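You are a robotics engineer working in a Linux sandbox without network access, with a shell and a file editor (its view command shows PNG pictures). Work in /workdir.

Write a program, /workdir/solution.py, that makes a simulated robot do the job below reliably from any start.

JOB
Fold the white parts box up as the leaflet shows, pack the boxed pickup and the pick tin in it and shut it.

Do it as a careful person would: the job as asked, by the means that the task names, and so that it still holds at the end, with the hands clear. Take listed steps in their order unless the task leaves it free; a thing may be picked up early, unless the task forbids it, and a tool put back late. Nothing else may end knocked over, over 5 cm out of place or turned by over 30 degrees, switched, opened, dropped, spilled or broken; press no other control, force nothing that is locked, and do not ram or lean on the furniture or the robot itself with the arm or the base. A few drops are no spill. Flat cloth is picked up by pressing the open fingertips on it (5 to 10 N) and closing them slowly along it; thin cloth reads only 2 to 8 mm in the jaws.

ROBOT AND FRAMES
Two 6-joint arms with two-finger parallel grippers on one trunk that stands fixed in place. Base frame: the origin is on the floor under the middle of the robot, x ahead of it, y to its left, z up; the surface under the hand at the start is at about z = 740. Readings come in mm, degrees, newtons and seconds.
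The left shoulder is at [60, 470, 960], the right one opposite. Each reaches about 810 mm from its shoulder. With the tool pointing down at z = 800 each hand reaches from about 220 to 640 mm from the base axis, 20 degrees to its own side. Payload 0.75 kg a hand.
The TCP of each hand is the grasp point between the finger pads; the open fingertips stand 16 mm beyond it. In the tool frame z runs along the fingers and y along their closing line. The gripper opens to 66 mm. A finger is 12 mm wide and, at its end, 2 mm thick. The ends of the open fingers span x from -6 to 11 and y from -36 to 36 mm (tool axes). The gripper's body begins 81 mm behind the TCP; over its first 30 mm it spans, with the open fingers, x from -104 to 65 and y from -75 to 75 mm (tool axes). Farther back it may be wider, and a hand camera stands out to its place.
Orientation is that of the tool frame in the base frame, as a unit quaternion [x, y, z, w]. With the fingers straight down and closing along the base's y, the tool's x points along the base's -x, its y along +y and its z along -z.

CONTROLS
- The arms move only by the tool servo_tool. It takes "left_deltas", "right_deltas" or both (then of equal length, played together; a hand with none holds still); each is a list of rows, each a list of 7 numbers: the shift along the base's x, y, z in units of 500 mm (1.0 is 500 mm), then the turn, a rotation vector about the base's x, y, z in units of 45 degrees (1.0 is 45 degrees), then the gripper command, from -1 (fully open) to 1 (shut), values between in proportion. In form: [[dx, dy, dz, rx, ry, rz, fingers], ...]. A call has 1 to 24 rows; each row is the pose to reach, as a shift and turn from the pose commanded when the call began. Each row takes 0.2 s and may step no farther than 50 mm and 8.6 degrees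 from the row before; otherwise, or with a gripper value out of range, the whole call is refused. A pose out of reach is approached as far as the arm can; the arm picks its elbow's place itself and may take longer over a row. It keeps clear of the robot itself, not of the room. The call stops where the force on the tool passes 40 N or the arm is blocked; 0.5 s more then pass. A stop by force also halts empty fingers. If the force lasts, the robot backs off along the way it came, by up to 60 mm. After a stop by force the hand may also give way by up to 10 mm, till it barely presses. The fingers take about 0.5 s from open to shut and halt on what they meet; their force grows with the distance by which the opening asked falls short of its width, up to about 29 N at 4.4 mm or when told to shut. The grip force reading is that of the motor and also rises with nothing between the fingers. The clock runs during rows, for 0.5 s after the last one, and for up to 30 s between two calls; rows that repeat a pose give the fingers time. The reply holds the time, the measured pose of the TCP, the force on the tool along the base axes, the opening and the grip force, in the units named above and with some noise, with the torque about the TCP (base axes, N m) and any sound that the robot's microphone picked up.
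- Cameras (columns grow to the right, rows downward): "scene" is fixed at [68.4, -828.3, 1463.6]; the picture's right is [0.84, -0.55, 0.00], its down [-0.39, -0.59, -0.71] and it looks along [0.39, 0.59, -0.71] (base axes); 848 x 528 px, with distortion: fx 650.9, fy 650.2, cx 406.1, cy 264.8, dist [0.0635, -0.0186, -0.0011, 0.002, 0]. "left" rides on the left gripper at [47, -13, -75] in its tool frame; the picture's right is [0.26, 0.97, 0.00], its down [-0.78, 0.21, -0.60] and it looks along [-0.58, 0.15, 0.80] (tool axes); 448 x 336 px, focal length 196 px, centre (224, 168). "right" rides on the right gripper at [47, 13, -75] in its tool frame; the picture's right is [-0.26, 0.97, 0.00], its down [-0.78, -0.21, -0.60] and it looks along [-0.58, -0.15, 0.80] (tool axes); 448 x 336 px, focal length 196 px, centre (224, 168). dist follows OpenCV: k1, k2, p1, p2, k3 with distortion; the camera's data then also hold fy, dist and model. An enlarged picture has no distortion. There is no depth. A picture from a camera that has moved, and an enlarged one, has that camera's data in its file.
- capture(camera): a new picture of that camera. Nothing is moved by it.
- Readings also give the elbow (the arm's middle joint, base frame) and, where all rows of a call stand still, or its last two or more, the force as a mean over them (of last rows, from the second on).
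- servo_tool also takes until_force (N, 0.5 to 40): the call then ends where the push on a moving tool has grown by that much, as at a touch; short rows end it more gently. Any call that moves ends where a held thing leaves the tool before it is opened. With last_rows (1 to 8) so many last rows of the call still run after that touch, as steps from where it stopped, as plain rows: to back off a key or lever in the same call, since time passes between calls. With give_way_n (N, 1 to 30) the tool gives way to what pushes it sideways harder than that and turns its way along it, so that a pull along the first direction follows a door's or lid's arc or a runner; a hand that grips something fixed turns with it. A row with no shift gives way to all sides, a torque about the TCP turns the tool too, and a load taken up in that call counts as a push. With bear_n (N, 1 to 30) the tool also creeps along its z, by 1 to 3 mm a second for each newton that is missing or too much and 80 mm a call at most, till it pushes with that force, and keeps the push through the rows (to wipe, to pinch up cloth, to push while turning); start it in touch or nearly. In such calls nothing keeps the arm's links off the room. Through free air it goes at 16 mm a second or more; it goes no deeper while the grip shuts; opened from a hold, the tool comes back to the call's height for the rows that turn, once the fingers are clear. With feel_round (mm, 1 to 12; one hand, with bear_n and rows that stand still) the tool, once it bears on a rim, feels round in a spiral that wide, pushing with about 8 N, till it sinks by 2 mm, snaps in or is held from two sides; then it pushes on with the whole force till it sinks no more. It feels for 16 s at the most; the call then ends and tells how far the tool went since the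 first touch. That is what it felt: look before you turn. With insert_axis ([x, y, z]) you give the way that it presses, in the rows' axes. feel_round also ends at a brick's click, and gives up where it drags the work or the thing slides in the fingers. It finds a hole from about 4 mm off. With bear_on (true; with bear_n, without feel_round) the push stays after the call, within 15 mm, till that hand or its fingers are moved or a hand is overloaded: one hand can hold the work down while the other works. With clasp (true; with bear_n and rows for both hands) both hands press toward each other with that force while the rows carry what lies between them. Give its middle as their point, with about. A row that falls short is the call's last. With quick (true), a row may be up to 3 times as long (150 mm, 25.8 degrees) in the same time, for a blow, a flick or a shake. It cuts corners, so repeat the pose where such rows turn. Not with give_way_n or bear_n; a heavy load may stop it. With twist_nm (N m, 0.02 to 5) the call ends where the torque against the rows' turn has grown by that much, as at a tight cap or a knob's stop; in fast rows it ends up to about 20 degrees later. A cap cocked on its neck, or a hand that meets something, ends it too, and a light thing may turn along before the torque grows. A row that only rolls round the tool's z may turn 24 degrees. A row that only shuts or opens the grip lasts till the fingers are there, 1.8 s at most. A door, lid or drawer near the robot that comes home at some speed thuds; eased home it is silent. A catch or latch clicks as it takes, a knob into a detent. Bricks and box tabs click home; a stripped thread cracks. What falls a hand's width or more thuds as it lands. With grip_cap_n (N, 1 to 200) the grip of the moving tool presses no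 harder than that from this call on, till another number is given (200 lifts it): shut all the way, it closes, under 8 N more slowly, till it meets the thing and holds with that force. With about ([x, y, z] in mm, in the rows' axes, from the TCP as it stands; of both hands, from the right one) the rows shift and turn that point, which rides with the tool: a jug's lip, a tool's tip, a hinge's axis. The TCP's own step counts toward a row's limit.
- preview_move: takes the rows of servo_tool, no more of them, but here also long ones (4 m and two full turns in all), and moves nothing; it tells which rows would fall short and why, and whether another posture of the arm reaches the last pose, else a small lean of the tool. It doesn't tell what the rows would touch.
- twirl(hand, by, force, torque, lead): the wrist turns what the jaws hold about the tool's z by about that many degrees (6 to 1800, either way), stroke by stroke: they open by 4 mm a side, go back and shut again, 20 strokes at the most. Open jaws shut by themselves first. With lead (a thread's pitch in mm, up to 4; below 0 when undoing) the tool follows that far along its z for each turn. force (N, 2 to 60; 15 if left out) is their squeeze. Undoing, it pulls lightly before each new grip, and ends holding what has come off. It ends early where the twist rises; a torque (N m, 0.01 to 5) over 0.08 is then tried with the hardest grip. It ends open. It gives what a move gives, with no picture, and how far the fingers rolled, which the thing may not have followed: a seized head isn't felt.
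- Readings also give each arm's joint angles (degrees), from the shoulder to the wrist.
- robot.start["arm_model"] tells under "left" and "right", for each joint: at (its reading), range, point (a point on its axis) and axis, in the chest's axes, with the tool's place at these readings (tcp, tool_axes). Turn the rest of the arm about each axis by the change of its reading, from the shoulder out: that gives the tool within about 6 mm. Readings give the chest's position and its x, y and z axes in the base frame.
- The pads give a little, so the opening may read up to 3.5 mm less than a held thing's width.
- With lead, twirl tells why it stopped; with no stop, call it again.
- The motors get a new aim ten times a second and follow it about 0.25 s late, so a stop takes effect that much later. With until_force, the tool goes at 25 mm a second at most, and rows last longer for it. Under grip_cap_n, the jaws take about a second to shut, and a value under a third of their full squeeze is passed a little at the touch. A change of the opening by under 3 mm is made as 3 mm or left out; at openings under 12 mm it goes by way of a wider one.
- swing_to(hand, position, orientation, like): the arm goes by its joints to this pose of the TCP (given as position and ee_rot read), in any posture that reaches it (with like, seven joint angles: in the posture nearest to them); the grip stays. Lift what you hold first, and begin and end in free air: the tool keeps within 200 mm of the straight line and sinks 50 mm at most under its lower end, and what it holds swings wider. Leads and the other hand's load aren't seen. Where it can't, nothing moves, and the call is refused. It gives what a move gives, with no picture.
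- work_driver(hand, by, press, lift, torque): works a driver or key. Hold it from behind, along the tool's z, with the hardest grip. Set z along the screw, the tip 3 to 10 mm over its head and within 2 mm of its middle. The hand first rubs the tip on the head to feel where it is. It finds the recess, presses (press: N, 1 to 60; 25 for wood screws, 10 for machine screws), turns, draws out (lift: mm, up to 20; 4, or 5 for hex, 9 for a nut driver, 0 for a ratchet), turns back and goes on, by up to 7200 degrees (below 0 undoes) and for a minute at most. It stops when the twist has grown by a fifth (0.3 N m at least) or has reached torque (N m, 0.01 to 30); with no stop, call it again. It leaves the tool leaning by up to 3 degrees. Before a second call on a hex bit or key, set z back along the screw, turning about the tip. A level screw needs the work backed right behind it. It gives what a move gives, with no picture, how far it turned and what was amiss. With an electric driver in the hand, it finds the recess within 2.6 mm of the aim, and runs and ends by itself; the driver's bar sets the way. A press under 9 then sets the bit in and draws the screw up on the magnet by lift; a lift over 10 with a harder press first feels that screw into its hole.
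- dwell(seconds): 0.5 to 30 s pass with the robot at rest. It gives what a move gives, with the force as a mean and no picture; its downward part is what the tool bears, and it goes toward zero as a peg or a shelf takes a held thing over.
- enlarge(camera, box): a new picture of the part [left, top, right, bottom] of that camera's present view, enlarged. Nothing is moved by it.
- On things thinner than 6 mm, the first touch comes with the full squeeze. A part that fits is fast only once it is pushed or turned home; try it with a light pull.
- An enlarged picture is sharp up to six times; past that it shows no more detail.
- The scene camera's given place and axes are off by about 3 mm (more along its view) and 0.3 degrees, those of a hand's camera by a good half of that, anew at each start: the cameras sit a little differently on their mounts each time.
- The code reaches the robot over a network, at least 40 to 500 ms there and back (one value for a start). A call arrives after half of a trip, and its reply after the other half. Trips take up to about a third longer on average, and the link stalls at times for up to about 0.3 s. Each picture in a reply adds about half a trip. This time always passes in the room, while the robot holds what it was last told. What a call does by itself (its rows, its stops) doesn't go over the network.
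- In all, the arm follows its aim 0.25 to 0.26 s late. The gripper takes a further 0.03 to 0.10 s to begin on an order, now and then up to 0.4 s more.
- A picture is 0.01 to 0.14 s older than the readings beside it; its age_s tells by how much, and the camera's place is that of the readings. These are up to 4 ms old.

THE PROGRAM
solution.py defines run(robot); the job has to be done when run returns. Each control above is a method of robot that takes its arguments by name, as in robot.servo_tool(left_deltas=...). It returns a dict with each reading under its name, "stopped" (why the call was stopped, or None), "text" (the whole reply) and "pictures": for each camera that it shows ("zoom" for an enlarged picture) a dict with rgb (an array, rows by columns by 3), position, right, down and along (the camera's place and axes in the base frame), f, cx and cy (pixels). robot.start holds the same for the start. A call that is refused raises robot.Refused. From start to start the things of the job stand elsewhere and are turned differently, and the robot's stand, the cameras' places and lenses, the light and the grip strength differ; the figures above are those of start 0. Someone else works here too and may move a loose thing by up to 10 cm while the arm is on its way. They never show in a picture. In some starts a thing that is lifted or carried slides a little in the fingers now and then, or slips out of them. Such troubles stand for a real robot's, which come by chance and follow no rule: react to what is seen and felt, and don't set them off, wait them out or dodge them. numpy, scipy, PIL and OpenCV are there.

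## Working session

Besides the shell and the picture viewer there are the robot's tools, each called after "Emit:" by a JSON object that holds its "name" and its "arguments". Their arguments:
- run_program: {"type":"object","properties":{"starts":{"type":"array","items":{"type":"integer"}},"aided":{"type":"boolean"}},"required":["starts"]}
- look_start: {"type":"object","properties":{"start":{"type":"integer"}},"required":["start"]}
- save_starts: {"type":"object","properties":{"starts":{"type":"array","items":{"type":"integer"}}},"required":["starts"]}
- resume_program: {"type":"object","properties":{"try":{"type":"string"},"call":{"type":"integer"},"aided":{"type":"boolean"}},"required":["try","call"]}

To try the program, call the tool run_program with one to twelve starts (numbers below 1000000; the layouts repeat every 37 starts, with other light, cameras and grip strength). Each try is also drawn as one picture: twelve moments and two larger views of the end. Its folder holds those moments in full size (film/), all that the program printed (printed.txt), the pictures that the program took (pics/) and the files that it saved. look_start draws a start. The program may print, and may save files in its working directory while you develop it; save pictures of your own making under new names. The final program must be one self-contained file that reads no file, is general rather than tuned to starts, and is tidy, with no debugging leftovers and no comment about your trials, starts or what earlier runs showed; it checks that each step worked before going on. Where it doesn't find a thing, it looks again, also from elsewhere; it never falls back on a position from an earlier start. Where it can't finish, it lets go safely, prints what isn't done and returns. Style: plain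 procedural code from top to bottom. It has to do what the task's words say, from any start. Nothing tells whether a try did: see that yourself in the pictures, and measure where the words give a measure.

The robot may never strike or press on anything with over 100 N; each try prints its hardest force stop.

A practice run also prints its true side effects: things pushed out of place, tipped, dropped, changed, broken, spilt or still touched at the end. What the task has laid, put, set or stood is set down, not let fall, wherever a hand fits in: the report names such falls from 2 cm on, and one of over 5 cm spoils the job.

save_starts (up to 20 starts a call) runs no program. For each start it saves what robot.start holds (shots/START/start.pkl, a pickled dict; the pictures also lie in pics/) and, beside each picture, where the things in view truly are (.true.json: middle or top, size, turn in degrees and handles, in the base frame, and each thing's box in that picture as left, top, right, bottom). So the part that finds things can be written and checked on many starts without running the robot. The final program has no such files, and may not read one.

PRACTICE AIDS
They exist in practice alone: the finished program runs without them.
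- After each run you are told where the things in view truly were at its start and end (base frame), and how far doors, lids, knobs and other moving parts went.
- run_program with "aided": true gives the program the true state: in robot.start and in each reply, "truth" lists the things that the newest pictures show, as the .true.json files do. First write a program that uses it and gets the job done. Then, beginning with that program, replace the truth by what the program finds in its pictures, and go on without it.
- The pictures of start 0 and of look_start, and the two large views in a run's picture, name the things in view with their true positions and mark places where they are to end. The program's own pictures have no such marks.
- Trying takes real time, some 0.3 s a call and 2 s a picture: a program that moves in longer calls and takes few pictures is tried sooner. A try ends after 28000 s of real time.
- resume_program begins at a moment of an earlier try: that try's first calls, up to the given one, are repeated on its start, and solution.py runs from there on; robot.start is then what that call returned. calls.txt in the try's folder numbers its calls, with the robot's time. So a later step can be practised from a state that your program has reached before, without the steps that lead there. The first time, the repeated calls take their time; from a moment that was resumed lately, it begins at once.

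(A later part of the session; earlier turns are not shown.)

```bash
cd /workdir; cat src/e_plan.py src/i_run.py
```

```text
# ---------------------------------------------------------------- choosing poses

ROBOT_PLATE = (178., 850.)      # the robot's own base plate reaches to this x and this z
ROBOT_POST = 85.                # the radius of the post under that plate
HAND_SHAPE = np.array(          # balls round the gripper, tool frame: x, y, z, radius
    [(0, y, z, 24) for y in (-54, -27, 0, 27, 54) for z in (-100, -125)]
    + [(0, 0, z, 38) for z in (-140, -170, -200)]
    + [(-85, 0, -110, 32), (-85, 0, -135, 32), (-50, 0, -130, 22), (50, 0, -80, 26)], float)
FRONTWARD = np.array([0., 1., 0.])
SIDEWAYS = [(abs(sideways) / 3, (finger, sideways)) for finger in (1, -1) for sideways in range(-30, 31, 10)]


def leaning(out, finger, lean=0., sideways=0.):
    """Tool axes that close along out, with one finger away from it and the hand leaning toward it."""
    upright = np.array([np.cross(finger * out, UP), -finger * out, -UP]).T
    return turn(lean * np.cross(UP, out)) @ turn(sideways * out) @ upright


def hand_balls(hand, q, gap):
    """Middles (base frame) and radii of balls round the hand and forearm, then round the fingers."""
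    p, R, _, points = forward(hand, q)
    fingers = [(0, side * (gap / 2 + .2 * back), 16 - back, 4 + .3 * back) for side in (1, -1) for back in (10, 35, 60)]
    shape = np.vstack([HAND_SHAPE, fingers])
    forearm = np.linspace(points[3], points[2], 7)[1:]
    return np.vstack([forearm, p + shape[:, :3] @ R.T]), np.r_[np.full(6, 34.), shape[:, 3]]


def arm_balls(hand, fingers_only):
    """Middles and radii of balls that fill a whole arm as it stands, or its fingers."""
    q = joints(hand)
    p, R, _, points = forward(hand, q)
    fingers = np.array([(0, side * (opening(hand) / 2 + .2 * back), 16 - back, 4 + .3 * back)
                        for side in (1, -1) for back in range(5, 65, 7)])
    balls = [(p + fingers[:, :3] @ R.T, fingers[:, 3])]
    if not fingers_only:
        bend = SHOULDER[hand] + turn(0, 0, q[0]) @ turn(0, q[1], 0) @ (UPPER_ARM * UP)
        balls += [hand_balls(hand, q, opening(hand)), (np.linspace(points[2], points[3], 13), np.full(13, 40)),
                  (np.linspace(SHOULDER[hand], bend, 13), np.full(13, 45)), (SHOULDER[hand] - [0 * UP, 90 * UP], [85, 95])]
    return [np.concatenate(column) for column in zip(*balls)]


def card_distance(points, frames):
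    """Distance of points of the box frame from the nearest panel."""
    nearest = np.full(len(points), np.inf)
    for name, (R, shift) in frames.items():
        own, poly = (points - shift) @ R, np.array(PANELS[name][3])
        beside = np.maximum(np.maximum(poly.min(0) - own[:, :2], own[:, :2] - poly.max(0)), 0)
        nearest = np.minimum(nearest, np.sqrt((beside ** 2).sum(1) + own[:, 2] ** 2))
    return nearest


def clearance(hand, q, gap, frames):
    """How far a hand keeps from the other, the robot's plate, the card and the leaflet, which leans back."""
    balls, radii = hand_balls(hand, q, gap)
    other = HANDS[hand == 'left']
    others, other_radii = hand_balls(other, ARMS[other]['q'], ARMS[other]['gap'])
    apart = (np.linalg.norm(balls[:, None] - others, axis=2) - radii[:, None] - other_radii).min() - 10
    as_read = hand_balls(hand, q - MEAN[ERRORS[hand][:6]], gap)[0]
    plate = np.linalg.norm(np.maximum(np.minimum(balls, as_read)[:, [0, 2]] - ROBOT_PLATE, 0), axis=1)
    body = in_box(balls[:-6])
    card = np.minimum(card_distance(body, frames), body[:, 2]) - radii[:-6]
    leaflet = np.maximum(NOW['leaflet'][cells(balls)] + .25 * (balls[:, 2] - BENCH), balls[:, 2] - BENCH - 280)
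    return min(apart, (plate - radii).min(), card.min() + 5, (leaflet - radii).min())


def ease(hand, q, gap, frames):
    """How far a pose keeps from the joints' limits and from all around it, roughly in mm."""
    if q is None:
        return -99.
    limits = min(2 * (67 - q[1]), q[2] - 28, q[4] - 10, 2 * (122 - q[4]), 110 - abs(q[3]), 172 - abs(q[5]))
    return limits if limits < 0 else min(limits, clearance(hand, q, gap, frames))


def easiest(hand, options, poses_of, frames=None):
    """Of (cost, option) pairs, the margin and option whose poses (point, R, tip, gap) are easiest for the arm."""
    frames, best = frames or panel_frames(MEAN[3:17]), (-np.inf, -99., None)
    for cost, option in sorted(options, key=lambda pair: pair[0]):
        if 25 - cost > best[0]:
            margin = min(25, *(ease(hand, solve(hand, *pose[:3]), pose[3], frames) for pose in poses_of(option)))
            score = margin - cost - 100 * (margin < 0)
            best = max(best, (score, margin, option), key=lambda entry: entry[0])
    return best[1:]


def choose(hand, options, poses_of, frames=None, least=0.):
    margin, option = easiest(hand, options, poses_of, frames)
    log(f'  choose {hand} margin {margin:.0f}', option if len(str(option)) < 30 else '')  # DEV
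    if margin < least:
        raise Failed(f'the {hand} hand has no room for its work')
    return option


def homeward(hand, point):
    return unit((in_box(SHOULDER[hand]) - point) * [1, 1, 0])


def postures(hand, point, yaws=range(-180, 180, 30)):
    """Tool axes, with a cost, that point down or lean back toward the hand's own shoulder."""
    axis = np.cross(UP, homeward(hand, point))
    return [(lean / 6 + abs(off) / 30 + abs(yaw) / 180, turn(lean * turn(0, 0, off) @ axis) @ turn(0, 0, yaw) @ DOWN)
            for lean in (0, 12, 24, 36, 48) for off in ((0, -35, 35) if lean else (0,)) for yaw in yaws]


# ---------------------------------------------------------------- getting about

def above(hand, point, R, tip, height):
    """The point at some height over another, drawn in toward the shoulder as far as the arm needs."""
    for back in range(0, 200, 10):
        top = np.r_[point[:2], max(point[2], height)] + back * homeward(hand, point)
        q = solve(hand, top, R, tip)
        if q is not None and q[2] > 24:
            return top
    raise Failed(f'the {hand} hand cannot get over its work')


def rise(hand, height):
    """Plan a move straight up, if the fingertips are lower than a height."""
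    point, R = tool_in_box(hand, tip_of())
    if ARMS[hand]['torque'].any():
        adopt(hand)
    if point[2] > height - 10:
        return []
    return line(hand, above(hand, point, R, tip_of(), height), R, tip_of(), ARMS[hand]['gap'], pace=25)


def flight(hand, goal, gap, height):
    """Plan the lowest clear way to the joint angles that goal gives for a height."""
    frames, ways = panel_frames(MEAN[3:17]), []
    for extra in (0, 40, 80, 130, 190):
        start = rise(hand, height + extra)
        plan = arc(hand, goal(height + extra), gap, start)
        ways.append((min(clearance(hand, q, gap, frames) for q, _, _ in plan[len(start):]), plan))
        if ways[-1][0] > 3:
            break
    if len(ways) > 1: log('  flight', hand, [round(w[0]) for w in ways])  # DEV
    return max(ways, key=lambda way: way[0])[1]


def glide(hand, plan, most=99.):
    """Move through free air, to end no farther than so many mm off."""
    if not play({hand: plan}):
        raise Failed(f'the {hand} hand was stopped on its way')
    miss = np.linalg.norm(forward(hand, joints(hand))[0] - forward(hand, plan[-1][0])[0])
    if most < 99 and miss > 5: log(f'   glide miss {miss:.1f}')  # DEV
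    if miss > most:
        raise Failed(f'the {hand} hand meets something on its way')
    learn_sag(hand)


def fly(hand, point, R, tip, gap, height=95., check=False):
    """Go to a pose in free air, over anything lower than a height; check has the hand look before it sinks."""
    glide(hand, flight(hand, lambda height: solve(hand, above(hand, point, R, tip, height), R, tip), gap, height))
    if check:
        watch(hand)
    top = above(hand, point, R, tip, min(height, point[2] + 50))
    plan = line(hand, top, R, tip, gap, pace=25) if tool_in_box(hand, tip)[0][2] > top[2] + 10 else []
    if np.linalg.norm(tool_in_box(hand, tip)[0] - point) > 5 or plan:
        glide(hand, line(hand, point, R, tip, gap, pace=20, after=plan), 11)


def choose_parking(hand):
    """Turn the resting arm as far outward as it takes to clear the scene camera's view of the bench."""
    eye, scored = camera_pose(NOW['overview'])[0], []
    for outward in range(0, 121, 20):
        spin = turn(0, 0, outward * np.sign(SHOULDER[hand][1]))
        q = inverse(hand, SHOULDER[hand] + spin @ [240, 0, -10], spin @ DOWN)
        p, _, _, points = forward(hand, q)
        arm = np.vstack([np.linspace(a, b, 8) for a, b in zip(points[1:4], [points[2], points[3], p])])
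        inside = ([300, 500] - np.abs(onto_bench(eye, arm)[:, :2] - [430, -30])).min(1)
        scored.append((inside.clip(0, 100).sum() + outward, outward, q))
    ARMS[hand]['parked'] = min(scored)[2]


def park(*hands, height=110.):
    for hand in hands:
        if np.abs(ARMS[hand]['q'] - ARMS[hand]['parked']).max() > 6:
            glide(hand, flight(hand, lambda _: ARMS[hand]['parked'], FULL, height))


def lowest_tip(R):
    """The corner of the closed fingertips that meets a level face first."""
    return tip_of() - np.clip(R[2] * [40, 14, 0], [-6, -2, 0], [6, 2, 0])


def touch_down(hand, point, R, tip, gap, force, approach=16 * UP):
    """Set a point of the tool on the work from above and press on it."""
    fly(hand, point + approach, R, tip, gap, check=True)
    glide(hand, line(hand, point + 6 * UP, R, tip, gap, pace=4))
    plan = line(hand, point, R, tip, gap, pace=3)
    if not play({hand: line(hand, point, R, tip, gap, push=-force * UP, after=plan)}):
        raise Failed(f'the {hand} hand was stopped as it pressed')


def holds(hand, spots):
    """Ways to press on some spots of the blank, given best first, with the hand leaning to its own side."""
    origin, axes = box_pose()
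    return [(4 * rank + abs(lean - 24) / 6 + abs(yaw) / 180,
             (np.r_[spot, 2 * HALF_CARD], turn(0, 0, yaw) @ turn(0, way * lean, 0) @ DOWN))
            for rank, spot in enumerate(spots) if (origin + axes[:, :2] @ spot)[0] > NOW['edge'] + 20
            for yaw in range(-180, 180, 20) for lean in (12, 24, 36, 45) for way in (1, -1)
            if way * sin(yaw + MEAN[2]) * SHOULDER[hand][1] > 250]


def hold_down(hand, spots):
    """Hold the blank on the bench with both fingertips of the open hand."""
    if not ARMS[hand]['torque'].any():
        park(HANDS[hand == 'left'])
        point, R = choose(hand, holds(hand, spots), lambda option: [(*option, tip_of(), FULL)])
        touch_down(hand, point, R, lowest_tip(R), FULL, 14)


def lift_off(*hands):
    """Take the pressure off first, so that nothing is dragged, then rise."""
    plans = {}
    for hand in hands:
        point, R = tool_in_box(hand, tip_of())
        plans[hand] = line(hand, point + 2 * UP, R, tip_of(), ARMS[hand]['gap'])
        plans[hand] = line(hand, point + 12 * UP, R, tip_of(), ARMS[hand]['gap'], after=plans[hand])
    play(plans)


# ---------------------------------------------------------------- looking

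def close_up():
    origin, axes = box_pose()
    return photo('scene', origin + axes @ [0, -70, 0], 230)


def watch(hand):
    """Make sure, from where the hand is, that the blank is where it was."""
    before = MEAN[PLACE].copy()
    if not (look([photo(hand)], 2) or look([close_up()], 6)) or np.abs(MEAN[PLACE] - before).max() > 14:
        raise Failed('the box is not where it was')


def view_from(hand, point, yaw=0., lean=0.):
    """A picture from the hand, held about so with its fingertips at a point; None if it cannot get there."""
    options = [(cost + abs(turn_of(R @ DOWN.T)[2] - yaw) / 10 + abs(np.degrees(np.arccos(-R[2, 2])) - lean) / 2, R)
               for cost, R in postures(hand, point)]
    margin, R = easiest(hand, options, lambda R: [(point, R, tip_of(), FULL)])
    if margin > 0:
        fly(hand, point, R, tip_of(), FULL)
        return photo(hand)


def views(*spots):
    """Pictures of the bench: the scene camera's, then the hands' from high over some spots (hand, x, y)."""
    park(*HANDS)
    yield photo('scene')
    for hand, x, y in spots:
        picture = view_from(hand, in_box([x, y, BENCH + 230]))
        if picture:
            yield picture
        park(hand)


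def find_blank(moved=8., unsure=None):
    """Look for the blank where it should be, then all over the bench."""
    if moved and look([close_up()], moved, unsure):
        return
    for picture in views(('right', 380, -200), ('left', 380, 50), ('right', 380, -350)):
        if locate(picture, sure_panels(unsure or {})) and look([picture], 1, unsure):
            look([close_up()], 3)
            return
    raise Failed('the box is nowhere to be seen')


def arms_hide(creases):
    """Whether the arms stand between the scene camera and some panels."""
    corners = [corners for name, corners in zip(PANELS, panel_corners()) if name in creases]
    return sample(behind_robot(NOW['overview']), project(NOW['overview'], np.vstack(corners))[None]).mean() > .2


def measure(hand, **unsure):
    """See where some creases have come to rest; each is given as (least, likeliest, most)."""
    for crease, (_, likeliest, _) in unsure.items():
        MEAN[FOLD[crease]] = likeliest
    unsure = {crease: (least, most) for crease, (least, _, most) in unsure.items()}
    near = photo(hand)
    if arms_hide(unsure):
        park(hand)
    if not look([close_up(), near], 6, unsure):
        let_go()
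        find_blank(0, unsure)


def calibrate(hand):
    """Find the arm's joint and camera errors from views of the flat blank."""
    side, seen = (1 if hand == 'left' else -1), 0
    for height, v, lean, yaw in ((170, 90, 12, 0), (70, 70, 0, 60), (70, 70, 12, -60), (70, 50, 36, 0), (70, 90, 24, 30)):
        spots = [np.array([u, side * (v + more), height]) for more in (0, 70, 140) for u in (-30., 40.)]
        picture = next(filter(None, (view_from(hand, spot, side * yaw, lean) for spot in spots)), None)
        seen += bool(picture) and look([picture])
    park(hand)
    if seen < 3:
        raise Failed(f'the {hand} hand cannot see the blank')


# ---------------------------------------------------------------- the job

SIDE_WORK, FRONT_WORK, PACKING, LID_WORK = -95., -35., 10., -55.    # the floor's y at which each part is in reach


def survey():
    """With the arms aside, find the blank and the things to pack, and map the bench."""
    find_blank(0)
    picture = photo('scene')
    for item in ITEMS:
        see_item(picture, item)
    map_room(picture)


def get_ready():
    survey()
    for hand in HANDS:
        calibrate(hand)
    survey()


def raise_sides():
    if min(angle('far side'), angle('near side')) < 60:
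        clear_way()
    if abs(MEAN[2]) > 45:
        turn_round()
    for side in ('far', 'near'):
        fold_up('right', side + ' side', 62, 147, SIDE_WORK)
    for side, overfold in (('far', 155.5), ('near', 157.)):
        for _ in range(4):
            if angle(side + ' side') < 87.8:
                bring_to(SIDE_WORK)
                hold_down('left', [(0, 160), (0, 110)])
                overfold = press_side('right', side, overfold) + np.clip(90 - angle(side + ' side'), 0, 5)
        if angle(side + ' side') < 85:
            raise Failed(f'the {side} side does not stay upright')
    let_go()


def turn_ears_in():
    for end, hand, holder, y in (('back', 'right', 'left', SIDE_WORK), ('front', 'left', 'right', FRONT_WORK)):
        for side in ('near', 'far') if end == 'back' else ('far', 'near'):
            ear = f'{side} {end} ear'
            for _ in range(5):
                if angle(ear) < 86:
                    bring_to(y, ear)
                    hold_down(holder, [(0, v * np.sign(SHOULDER[holder][1])) for v in (60, 110)])
                    fold_ear(hand, side, end)
            if angle(ear) < 86:
                raise Failed(f'the {ear} does not stay in')
        let_go()


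def close_front():
    if angle('front') < 10:
        NOW['clicks'] = 0
        curl_inner_wall()
    bring_to(FRONT_WORK)
    hold_down('right', [(0, -50), (0, -110)])
    checkpoint('curled')  # DEV
    for attempt in itertools.count():
        curl = angle('top') + angle('inner')
        if curl >= 75 or curl >= 42 and angle('front') >= 28:
            break
        if attempt == 5:
            raise Failed('the front wall does not stay bent')
        if angle('front') < 28:
            raise_front('left')
        else:
            break_wall_top('left')
        hold_down('right', [(0, -50), (0, -110)])
    checkpoint('broken')  # DEV
    if angle('front') < 80 and not roll_front('left'):
        expect(FOLD['top'], 55, 4)
        raise Failed('the inner wall does not go down')
    square = [FOLD[crease] for crease in ('front', 'far side', 'near side', 'far front ear', 'near front ear')]
    expect(square + [FOLD['top'], FOLD['inner']], [89.5] * 5 + [80, 99], [.7] * 5 + [4, 4])
    if not lock_front('left'):
        expect(FOLD['top'], 55, 4)
        raise Failed('the tabs do not click home')
    expect(square + [FOLD['top'], FOLD['inner']], 89.7, .3)
    let_go()


def raise_wings_and_flap():
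    for wing in ('far wing', 'near wing'):
        fold_up('right', wing, 90, 168, FRONT_WORK)
    fold_up('right', 'flap', 50, 100, FRONT_WORK)
    near = view_from('right', np.array([0., -215, 110]))
    park('right')
    if not look([close_up()] + [near] * bool(near), 3, SPRUNG[raise_wings_and_flap]):
        raise Failed('the box is not where it was')
    if min(angle('far wing'), angle('near wing')) < 87 or angle('flap') < 47:
        raise Failed('the wings and the flap do not stay up')


def withdraw(hand):
    """Take the pressure off, back a hand out the way its fingers point, and park it."""
    point, R = tool_in_box(hand, tip_of())
    if hand == 'left' and any(holding(item) for item in ITEMS):
        play({hand: line(hand, np.r_[point[:2], 6], R, tip_of(), 0, pace=5)}, until_force=8)
        settle(hand)
        point = tool_in_box(hand, tip_of())[0]
    if point[2] < 150:
        if ARMS[hand]['torque'].any():
            lift_off(hand)
        point, R = tool_in_box(hand, tip_of())
        gap = min(FULL, max(ARMS[hand]['gap'], opening(hand) + 8 * (opening(hand) > 2)))
        plan = line(hand, point, R, tip_of(), gap, least=2)
        away = above(hand, point - 45 * R[:, 2] + 15 * UP, R, tip_of(), 0)
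        play({hand: line(hand, away, R, tip_of(), gap, pace=15, after=plan)})
    park(hand)


def let_go():
    """Withdraw both hands; if the right one is stopped, it goes again once the left is away."""
    with contextlib.suppress(Failed):
        withdraw('right')
    withdraw('left')
    withdraw('right')


STEPS = (get_ready, raise_sides, turn_ears_in, close_front, raise_wings_and_flap, pack, shut)
SIDES_AND_EARS = carried_by('far side') + carried_by('near side')
SPRUNG = {      # creases that may stand anywhere in these ranges when a step is broken off
    raise_sides: {crease: (-2, 96) if 'side' in crease else (-44, 4) for crease in SIDES_AND_EARS},
    turn_ears_in: {crease: (76, 96) if 'side' in crease else (-44, 104) for crease in SIDES_AND_EARS},
    close_front: {'front': (-2, 92), 'inner': (-10, 66)},
    raise_wings_and_flap: {'far wing': (-2, 96), 'near wing': (-2, 96), 'flap': (-2, 80)},
    shut: {'back': (-2, 92), 'lid': (-8, 96), 'flap': (20, 95)}}


def work(step):
    """Do a step, with a fresh look before each new attempt; False if it cannot be done."""
    for attempt in range(4):
        try:
            log('STEP', step.__name__, attempt)  # DEV
            NOW['retrying'] = attempt > 0
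            if attempt:
                let_go()
                find_blank(8, SPRUNG.get(step))
            step()
            checkpoint(step.__name__)  # DEV
            return True
        except Exception as trouble:
            print(f'{step.__name__}: {trouble}')
            log('FAILED', trouble, '' if isinstance(trouble, Failed) else __import__('traceback').format_exc())  # DEV
            DEV['fails'] = DEV.get('fails', 0) + 1  # DEV
            if DEV.get('strict') or DEV['fails'] > DEV.get('most', 99): return False  # DEV
    return False


def run(robot):
    start_up(robot)
    for hand in HANDS:
        choose_parking(hand)
    for number, step in enumerate(STEPS):
        if not work(step):
            print('Not done:', ', '.join(step.__name__.replace('_', ' ') for step in STEPS[number:]))
            with contextlib.suppress(Failed):
                let_go()
            return
    print('The box is folded, packed and shut.')
```

```bash
cd /workdir; cat src/a_base.py src/d_move.py
```

```text
"""Fold the white parts box, pack the boxed pickup and the pick tin in it, and shut it.

The blank is followed as a set of hinged panels, fitted to its edges in the pictures; the same fit
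gives the errors of the arms and cameras. Each crease is folded far over, so that it springs back to
where it is needed, and is measured before the next. The steps are listed in STEPS, at the end.
Units are mm, degrees and newtons.
"""
import contextlib
import itertools

import cv2
import numpy as np
from scipy.optimize import least_squares
from scipy.spatial.transform import Rotation

HANDS = ('left', 'right')
UP = np.array([0., 0., 1.])
BENCH = 740.
NOW = {}    # the robot, its last readings and what is known about the room


class Failed(Exception):
    """A step did not work and cannot be made good."""


def unit(v):
    v = np.asarray(v, float)
    return v / np.linalg.norm(v)


def turn(*degrees):
    """Rotation matrix of a rotation vector in degrees."""
    return cv2.Rodrigues(np.radians(np.array(degrees, float).ravel()))[0]


def turn_of(R):
    """Rotation vector of a rotation matrix, in degrees."""
    return Rotation.from_matrix(R).as_rotvec(degrees=True)


def sin(degrees):
    return np.sin(np.radians(degrees))


def cos(degrees):
    return np.cos(np.radians(degrees))


# ---------------------------------------------------------------- the arms' geometry

SHOULDER = {'left': np.array([60., 470, 960]), 'right': np.array([60., -470, 960])}
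JOINT_LOW = np.array([-175., -104, 2, -175, -105, -175])
JOINT_HIGH = np.array([175., 70, 178, 175, 126, 175])
FLANGE = np.array([[0., 0, 1], [0, 1, 0], [-1, 0, 0]])
UPPER_ARM, FOREARM, HAND_LENGTH = np.array([60., 0, 300]), 300., 199.8


def forward(hand, q):
    """TCP position and axes at joint angles q, then each joint's axis and a point on it."""
    waist = turn(0, 0, q[0])
    fore = waist @ turn(0, q[1] + q[2] - 90, 0)
    rolled = fore @ turn(q[3], 0, 0)
    palm = rolled @ turn(0, q[4], 0)
    shoulder = SHOULDER[hand]
    elbow = shoulder + waist @ turn(0, q[1], 0) @ UPPER_ARM
    wrist = elbow + FOREARM * fore[:, 0]
    axes = np.array([UP, waist[:, 1], waist[:, 1], fore[:, 0], rolled[:, 1], palm[:, 0]])
    points = np.array([shoulder, shoulder, elbow, wrist, wrist, wrist])
    return wrist + HAND_LENGTH * palm[:, 0], palm @ turn(q[5], 0, 0) @ FLANGE, axes, points


def inverse(hand, p, R):
    """Joint angles for a TCP pose, elbow up and wrist bent down; None if it is too far."""
    w = p - HAND_LENGTH * R[:, 2] - SHOULDER[hand]
    d, a = np.linalg.norm(w), np.linalg.norm(UPPER_ARM)
    if d >= a + FOREARM:
        return None
    rise = np.arcsin(w[2] / d)
    upper = rise + np.arccos((a * a + d * d - FOREARM ** 2) / (2 * a * d)) + np.arctan2(UPPER_ARM[0], UPPER_ARM[2])
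    lower = rise - np.arccos((FOREARM ** 2 + d * d - a * a) / (2 * FOREARM * d))
    q = np.degrees([np.arctan2(w[1], w[0]), np.pi / 2 - upper, upper - lower])
    M = (turn(0, 0, q[0]) @ turn(0, q[1] + q[2] - 90, 0)).T @ R @ FLANGE.T
    wrist = [np.arctan2(M[1, 0], -M[2, 0]), np.arccos(np.clip(M[0, 0], -1, 1)), np.arctan2(M[0, 1], M[0, 2])]
    return np.r_[q, np.degrees(wrist)]


def read_pose(reply, hand):
    return np.array(reply[hand + '_position'], float), Rotation.from_quat(reply[hand + '_ee_rot']).as_matrix()


# ---------------------------------------------------------------- the blank's geometry
# Box frame: origin on the bench under the floor's middle, u across the blank, v toward the
# front wall, z up. Panel: parent, point on the crease, its axis, outline, which edges are cut.

HALF_CARD = 1.5


def make_panels():
    panels = {'floor': (None, None, None, [(86.5, -81.6), (86.5, 81.6), (-86.5, 81.6), (-86.5, -81.6)], [])}
    for name, parent, v, half, cuts in (
            ('front', 'floor', 81.6, [(88, 81.6), (88, 132.5)], [0, 2]),
            ('top', 'front', 132.5, [(88, 132.5), (84, 139.5)], []),
            ('inner', 'top', 139.5, [(84, 139.5), (81, 189.3)], [0, 2]),
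            ('back', 'floor', -81.6, [(87, -81.6), (87, -134)], [0, 2]),
            ('lid', 'back', -134, [(82.5, -134), (82.5, -287)], []),
            ('flap', 'lid', -287, [(77.7, -288.5), (66, -331.7)], [0, 1, 2])):
        panels[name] = (parent, (0, v), (np.sign(v), 0), half + [(-a, b) for a, b in half[::-1]], cuts)
    for side, s in (('far', 1), ('near', -1)):
        wall = [(86.5, -79), (138.2, -79), (138.2, 79), (86.5, 79)]
        ear = [(136.3, 79), (136.3, 118.7), (126.7, 138.6), (90, 138.6), (90, 79)]
        wing = [(82.5, -139), (91, -142), (99, -148), (108, -157), (126.5, -188), (126.5, -265), (82.5, -281.5)]
        panels[side + ' side'] = ('floor', (s * 86.5, 0), (0, -s), [(s * u, v) for u, v in wall], [1])
        for end, e in (('front', 1), ('back', -1)):
            outline = [(s * u, e * v) for u, v in ear]
            panels[f'{side} {end} ear'] = (side + ' side', (0, e * 79), (e, 0), outline, [0, 1, 2, 3])
        panels[side + ' wing'] = ('lid', (s * 82.5, 0), (0, -s), [(s * u, v) for u, v in wing], range(6))
    return panels


PANELS = make_panels()
CREASES = list(PANELS)[1:]


def half_planes(outline):
    """Outward normals of a convex outline's sides, and their distances from the origin."""
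    poly = np.array(outline, float)
    normal = (np.roll(poly, -1, 0) - poly)[:, ::-1] * [1, -1]
    normal *= (np.sign(((poly - poly.mean(0)) * normal).sum(1)) / np.linalg.norm(normal, axis=1))[:, None]
    return normal, (poly * normal).sum(1)


OUTLINES = {name: half_planes(panel[3]) for name, panel in PANELS.items()}


def make_edge_points():
    """Points along the flat blank's cut edges and creases: panel, the panel beyond, place, tangent, outward normal."""
    lines = [(name, name, poly[c], poly[(c + 1) % len(poly)]) for name, (_, _, _, poly, cuts) in PANELS.items() for c in cuts]
    for s in (1, -1):
        lines += [('floor', 'floor', (s * 29.3, 73), (s * 66.3, 73)), ('inner', 'inner', (0, 189.3), (s * 30.3, 189.3)),
                  ('inner', 'inner', (s * 30.3, 192.3), (s * 64.3, 192.3)),
                  ('inner', 'inner', (s * 64.3, 189.3), (s * 81, 189.3))]
    for name in CREASES:
        parent, point, axis, poly, _ = PANELS[name]
        ends = sorted(poly, key=lambda corner: abs(np.subtract(corner, point) @ axis[::-1]))[:2]
        lines += [(name, parent, *ends), (parent, name, *ends)]
    points = []
    for name, beyond, a, b in lines:
        a, b, inside = np.r_[a, 0.], np.r_[b, 0.], np.r_[np.mean(PANELS[name][3], 0), 0]
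        length, along = np.linalg.norm(b - a), unit(b - a)
        out = np.cross(along, UP) * np.sign(np.cross(along, UP) @ (a - inside))
        for d in np.linspace(2.5, length - 2.5, max(2, int(length / 4))):
            points.append((name, beyond, a + d * along + .8 * out * (name != beyond), along, out))
    return [np.array(column) for column in zip(*points)]


EDGE_PANEL, EDGE_BEYOND, EDGE_PLACE, EDGE_ALONG, EDGE_OUT = make_edge_points()
EDGES_OF = {name: np.nonzero(EDGE_PANEL == name)[0] for name in PANELS}
EDGES_TO = {name: np.nonzero(EDGE_BEYOND == name)[0] for name in PANELS}
EDGE_CUT = EDGE_PANEL == EDGE_BEYOND


def panel_frames(angles):
    """For each panel, the rotation and shift that take its flat places to the box frame."""
    frames = {'floor': (np.eye(3), HALF_CARD * UP)}
    for name, angle in zip(CREASES, angles):
        parent, point, axis, _, _ = PANELS[name]
        R, point = turn(axis[0] * angle, axis[1] * angle, 0), np.r_[point, 0]
        above, shift = frames[parent]
        frames[name] = (above @ R, shift + above @ (point - R @ point))
    return frames


# ---------------------------------------------------------------- moving the soft arms
# Each joint is a spring with dry friction. A plan is a list of true joint angles, joint torques
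# to bear on the work and openings; the command leads the plan by what spring and friction take.

STIFFNESS = np.radians([64, 240, 227, 20, 37, 10])     # N m a degree
DOWN = turn(0, 180, 0)
FULL = 66.
NO_PUSH = np.zeros(3)
ARMS = {}


def joints(hand):
    """True joint angles by the last readings."""
    return inverse(hand, *read_pose(NOW['reply'], hand)) + MEAN[ERRORS[hand][:6]]


def opening(hand):
    return NOW['reply'][hand + '_gripper_width']


def tip_of(gap=0, finger=0):
    """Tool coordinates of the inner edge of one fingertip (+1 or -1), or of the middle (0)."""
    return np.array([2.5, finger * gap / 2, 16])


def tool_in_box(hand, tip):
    """Where a point of the tool is, and the tool's axes, in the box frame."""
    (p, R), (origin, axes) = forward(hand, joints(hand))[:2], box_pose()
    return (p + R @ tip - origin) @ axes, axes.T @ R


def sag_and_friction(hand, q, torque):
    """Degrees that the joints hang back under the arm's weight, and that their friction takes."""
    points = forward(hand, q)[3]
    elbow, wrist = (points[2:4] - SHOULDER[hand]) @ [cos(q[0]), sin(q[0]), 0]
    weight = np.array([0, .016 * wrist, .012 * (wrist - elbow), 0, 0, 0])
    load = np.abs(weight - torque) * [0, 1, 1, 0, 0, 0]
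    return weight * .12, np.array([.09, .12, .1, .1, .2, .2]) + .1 * load


def adopt(hand):
    """Go on from where the arm is."""
    ARMS[hand].update(q=joints(hand), torque=np.zeros(6), way=np.zeros(6))


def settle(hand):
    """At the start and after a stop, the robot's own command is what keeps the arm where it is."""
    q = inverse(hand, *read_pose(NOW['reply'], hand))
    ARMS[hand]['command'] = forward(hand, q - sag_and_friction(hand, q, 0)[0] - ARMS[hand]['sag'])[:2]
    adopt(hand)


def solve(hand, point, R, tip):
    """Joint angles that put a point of the tool at a point of the box frame; None if there are none."""
    origin, axes = box_pose()
    q = inverse(hand, origin + axes @ (point - R @ tip), axes @ R)
    return q if q is not None and (q > JOINT_LOW).all() and (q < JOINT_HIGH).all() else None


def step_at(hand, point, R, tip, gap, push=NO_PUSH, twist=NO_PUSH):
    """One step of a plan; push (N) and twist (N m) are what the tool puts on the work there."""
    q = solve(hand, np.asarray(point, float), R, tip)
    if q is None:
        raise Failed(f'the {hand} hand cannot reach its work')
    p, tool, joint_axes, points = forward(hand, q)
    axes = box_pose()[1]
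    torque = np.cross(joint_axes, p + tool @ tip - points) @ (axes @ push) / 1000 + joint_axes @ (axes @ twist)
    return q, torque, gap


def line(hand, point, R, tip, gap, push=NO_PUSH, pace=10., after=None, least=1):
    """Plan a straight move of a point of the tool, at pace mm a row."""
    q, torque, _ = after[-1] if after else (ARMS[hand]['q'], ARMS[hand]['torque'], None)
    (p, R0), (origin, axes) = forward(hand, q)[:2], box_pose()
    start, R0 = (p + R0 @ tip - origin) @ axes, axes.T @ R0
    spin = turn_of(R @ R0.T)
    last = step_at(hand, point, R, tip, gap, np.asarray(push, float))
    count = int(np.ceil(max(1, least, np.linalg.norm(point - start) / pace, np.linalg.norm(spin) / 6,
                            np.abs((last[1] - torque) / STIFFNESS).max() / 1.5)))
    plan = list(after or [])
    for part in np.arange(1, count + 1) / count:
        q = step_at(hand, start + part * (point - start), turn(part * spin) @ R0, tip, gap)[0]
        plan.append((q, torque + part * (last[1] - torque), gap))
    return plan


def through(hand, poses, pace=7.):
    """Plan a move through poses (point, R, tip, gap, push), with the opening changing evenly on the way."""
    plan, before = [], ARMS[hand]['gap']
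    for point, R, tip, gap, push in poses:
        done = len(plan)
        plan = line(hand, point, R, tip, gap, push, pace=pace, after=plan, least=abs(gap - before) / pace)
        gaps = np.linspace(before, gap, len(plan) - done + 1)[1:]
        plan[done:], before = [(q, torque, gap) for (q, torque, _), gap in zip(plan[done:], gaps)], gap
    return plan


def arc(hand, goal, gap, after=None):
    """Plan a move by the joints through free air."""
    q = after[-1][0] if after else ARMS[hand]['q']
    count = int(np.ceil(max(1, np.abs((goal - q) / [4, 4, 5, 7, 7, 7]).max())))
    return list(after or []) + [(q + part * (goal - q), np.zeros(6), gap) for part in np.arange(1, count + 1) / count]


def rows_of(hand, plan):
    """Commanded poses for a plan, in small enough steps; the quicker fingers get theirs a row later."""
    arm, rows = ARMS[hand], []
    p0, R0 = arm['command']
    for q, torque, gap in plan:
        arm['way'] = np.clip(arm['way'] + (q - arm['q'] + (torque - arm['torque']) / STIFFNESS) / .15, -1, 1)
        sag, friction = sag_and_friction(hand, q, torque)
        lead = torque / STIFFNESS + friction * arm['way'] - sag - arm['sag']
        p, R = forward(hand, q - MEAN[ERRORS[hand][:6]] + lead)[:2]
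        spin = turn_of(R @ R0.T)
        count = int(max(np.linalg.norm(p - p0) / 49, np.linalg.norm(spin) / 8.5)) + 1
        rows += [(p0 + part * (p - p0), turn(part * spin) @ R0, arm['gap']) for part in np.arange(1, count + 1) / count]
        p0, R0 = p, R
        arm.update(q=q, torque=torque, gap=gap)
    return rows + [(p0, R0, arm['gap'])]


def send(**call):
    """One call to the arms; False if it is refused or stopped, or falls short."""
    try:
        NOW['reply'] = reply = NOW['robot'].servo_tool(**call)
    except NOW['robot'].Refused:
        log('   REFUSED')  # DEV
        return False
    note(reply)  # DEV
    NOW['clicks'] += reply['text'].count('click')
    return not reply['stopped'] and 'out of reach' not in reply['text']


def play(plans, **limits):
    """Play the hands' plans together; False if the robot stopped them."""
    rows = {hand: rows_of(hand, plan) for hand, plan in plans.items()}
    count = max(map(len, rows.values()))
    for first in range(0, count, 24):
        deltas = {}
        for hand, own in rows.items():
            p0, R0 = ARMS[hand]['command']
            part = (own + own[-1:] * count)[first:min(first + 24, count)]
            deltas[hand + '_deltas'] = [[*map(float, (p - p0) / 500), *map(float, turn_of(R @ R0.T) / 45),
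                                         float(np.clip(1 - 2 * gap / FULL, -1, 1))] for p, R, gap in part]
            ARMS[hand]['command'] = part[-1][:2]
        if not send(**deltas, **limits):
            for hand in rows:
                settle(hand)
            return False
    return True


def follow(hand, poses, pace=7., **limits):
    """Move through poses one call at a time, going on where a panel slips off a finger."""
    slipped = False
    for pose in poses:
        for _ in range(3):
            if play({hand: through(hand, [pose], pace)}, **limits):
                if slipped:
                    learn_sag(hand)
                slipped = False
                break
            if 'left the tool' not in str(NOW['reply']['stopped']):
                raise Failed(f'the {hand} hand was stopped')
            slipped = True
        rep('    .', hand, pose[2])  # DEV


def learn_sag(hand):
    """In free air, put the miss of the last move down to the arm's sag."""
    arm = ARMS[hand]
    miss = joints(hand) - arm['q']
    if np.abs(miss + arm['sag']).max() > 5:
        arm['sag'] = np.zeros(6)
        settle(hand)
    else:
        arm.update(sag=arm['sag'] + miss, q=arm['q'] + miss)


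def start_up(robot):
    NOW.update(robot=robot, reply=robot.start, mount={}, clicks=0, tucked=False)
    NOW.update(edge=ROBOT_PLATE[0], leaflet=np.full(PLAN.shape[:2], 999.))
    MEAN[PLACE] = 400, -100, 0      # only the viewpoint from which the search reckons the blank's outline
    for hand in HANDS:
        (p, R), (eye, axes) = read_pose(robot.start, hand), camera_axes(robot.start['pictures'][hand])
        NOW['mount'][hand] = ((eye - p) @ R, R.T @ axes)
        ARMS[hand] = dict(sag=np.zeros(6), gap=opening(hand))
        settle(hand)
    NOW['overview'] = prepare(robot.start['pictures']['scene'], 'scene')
```

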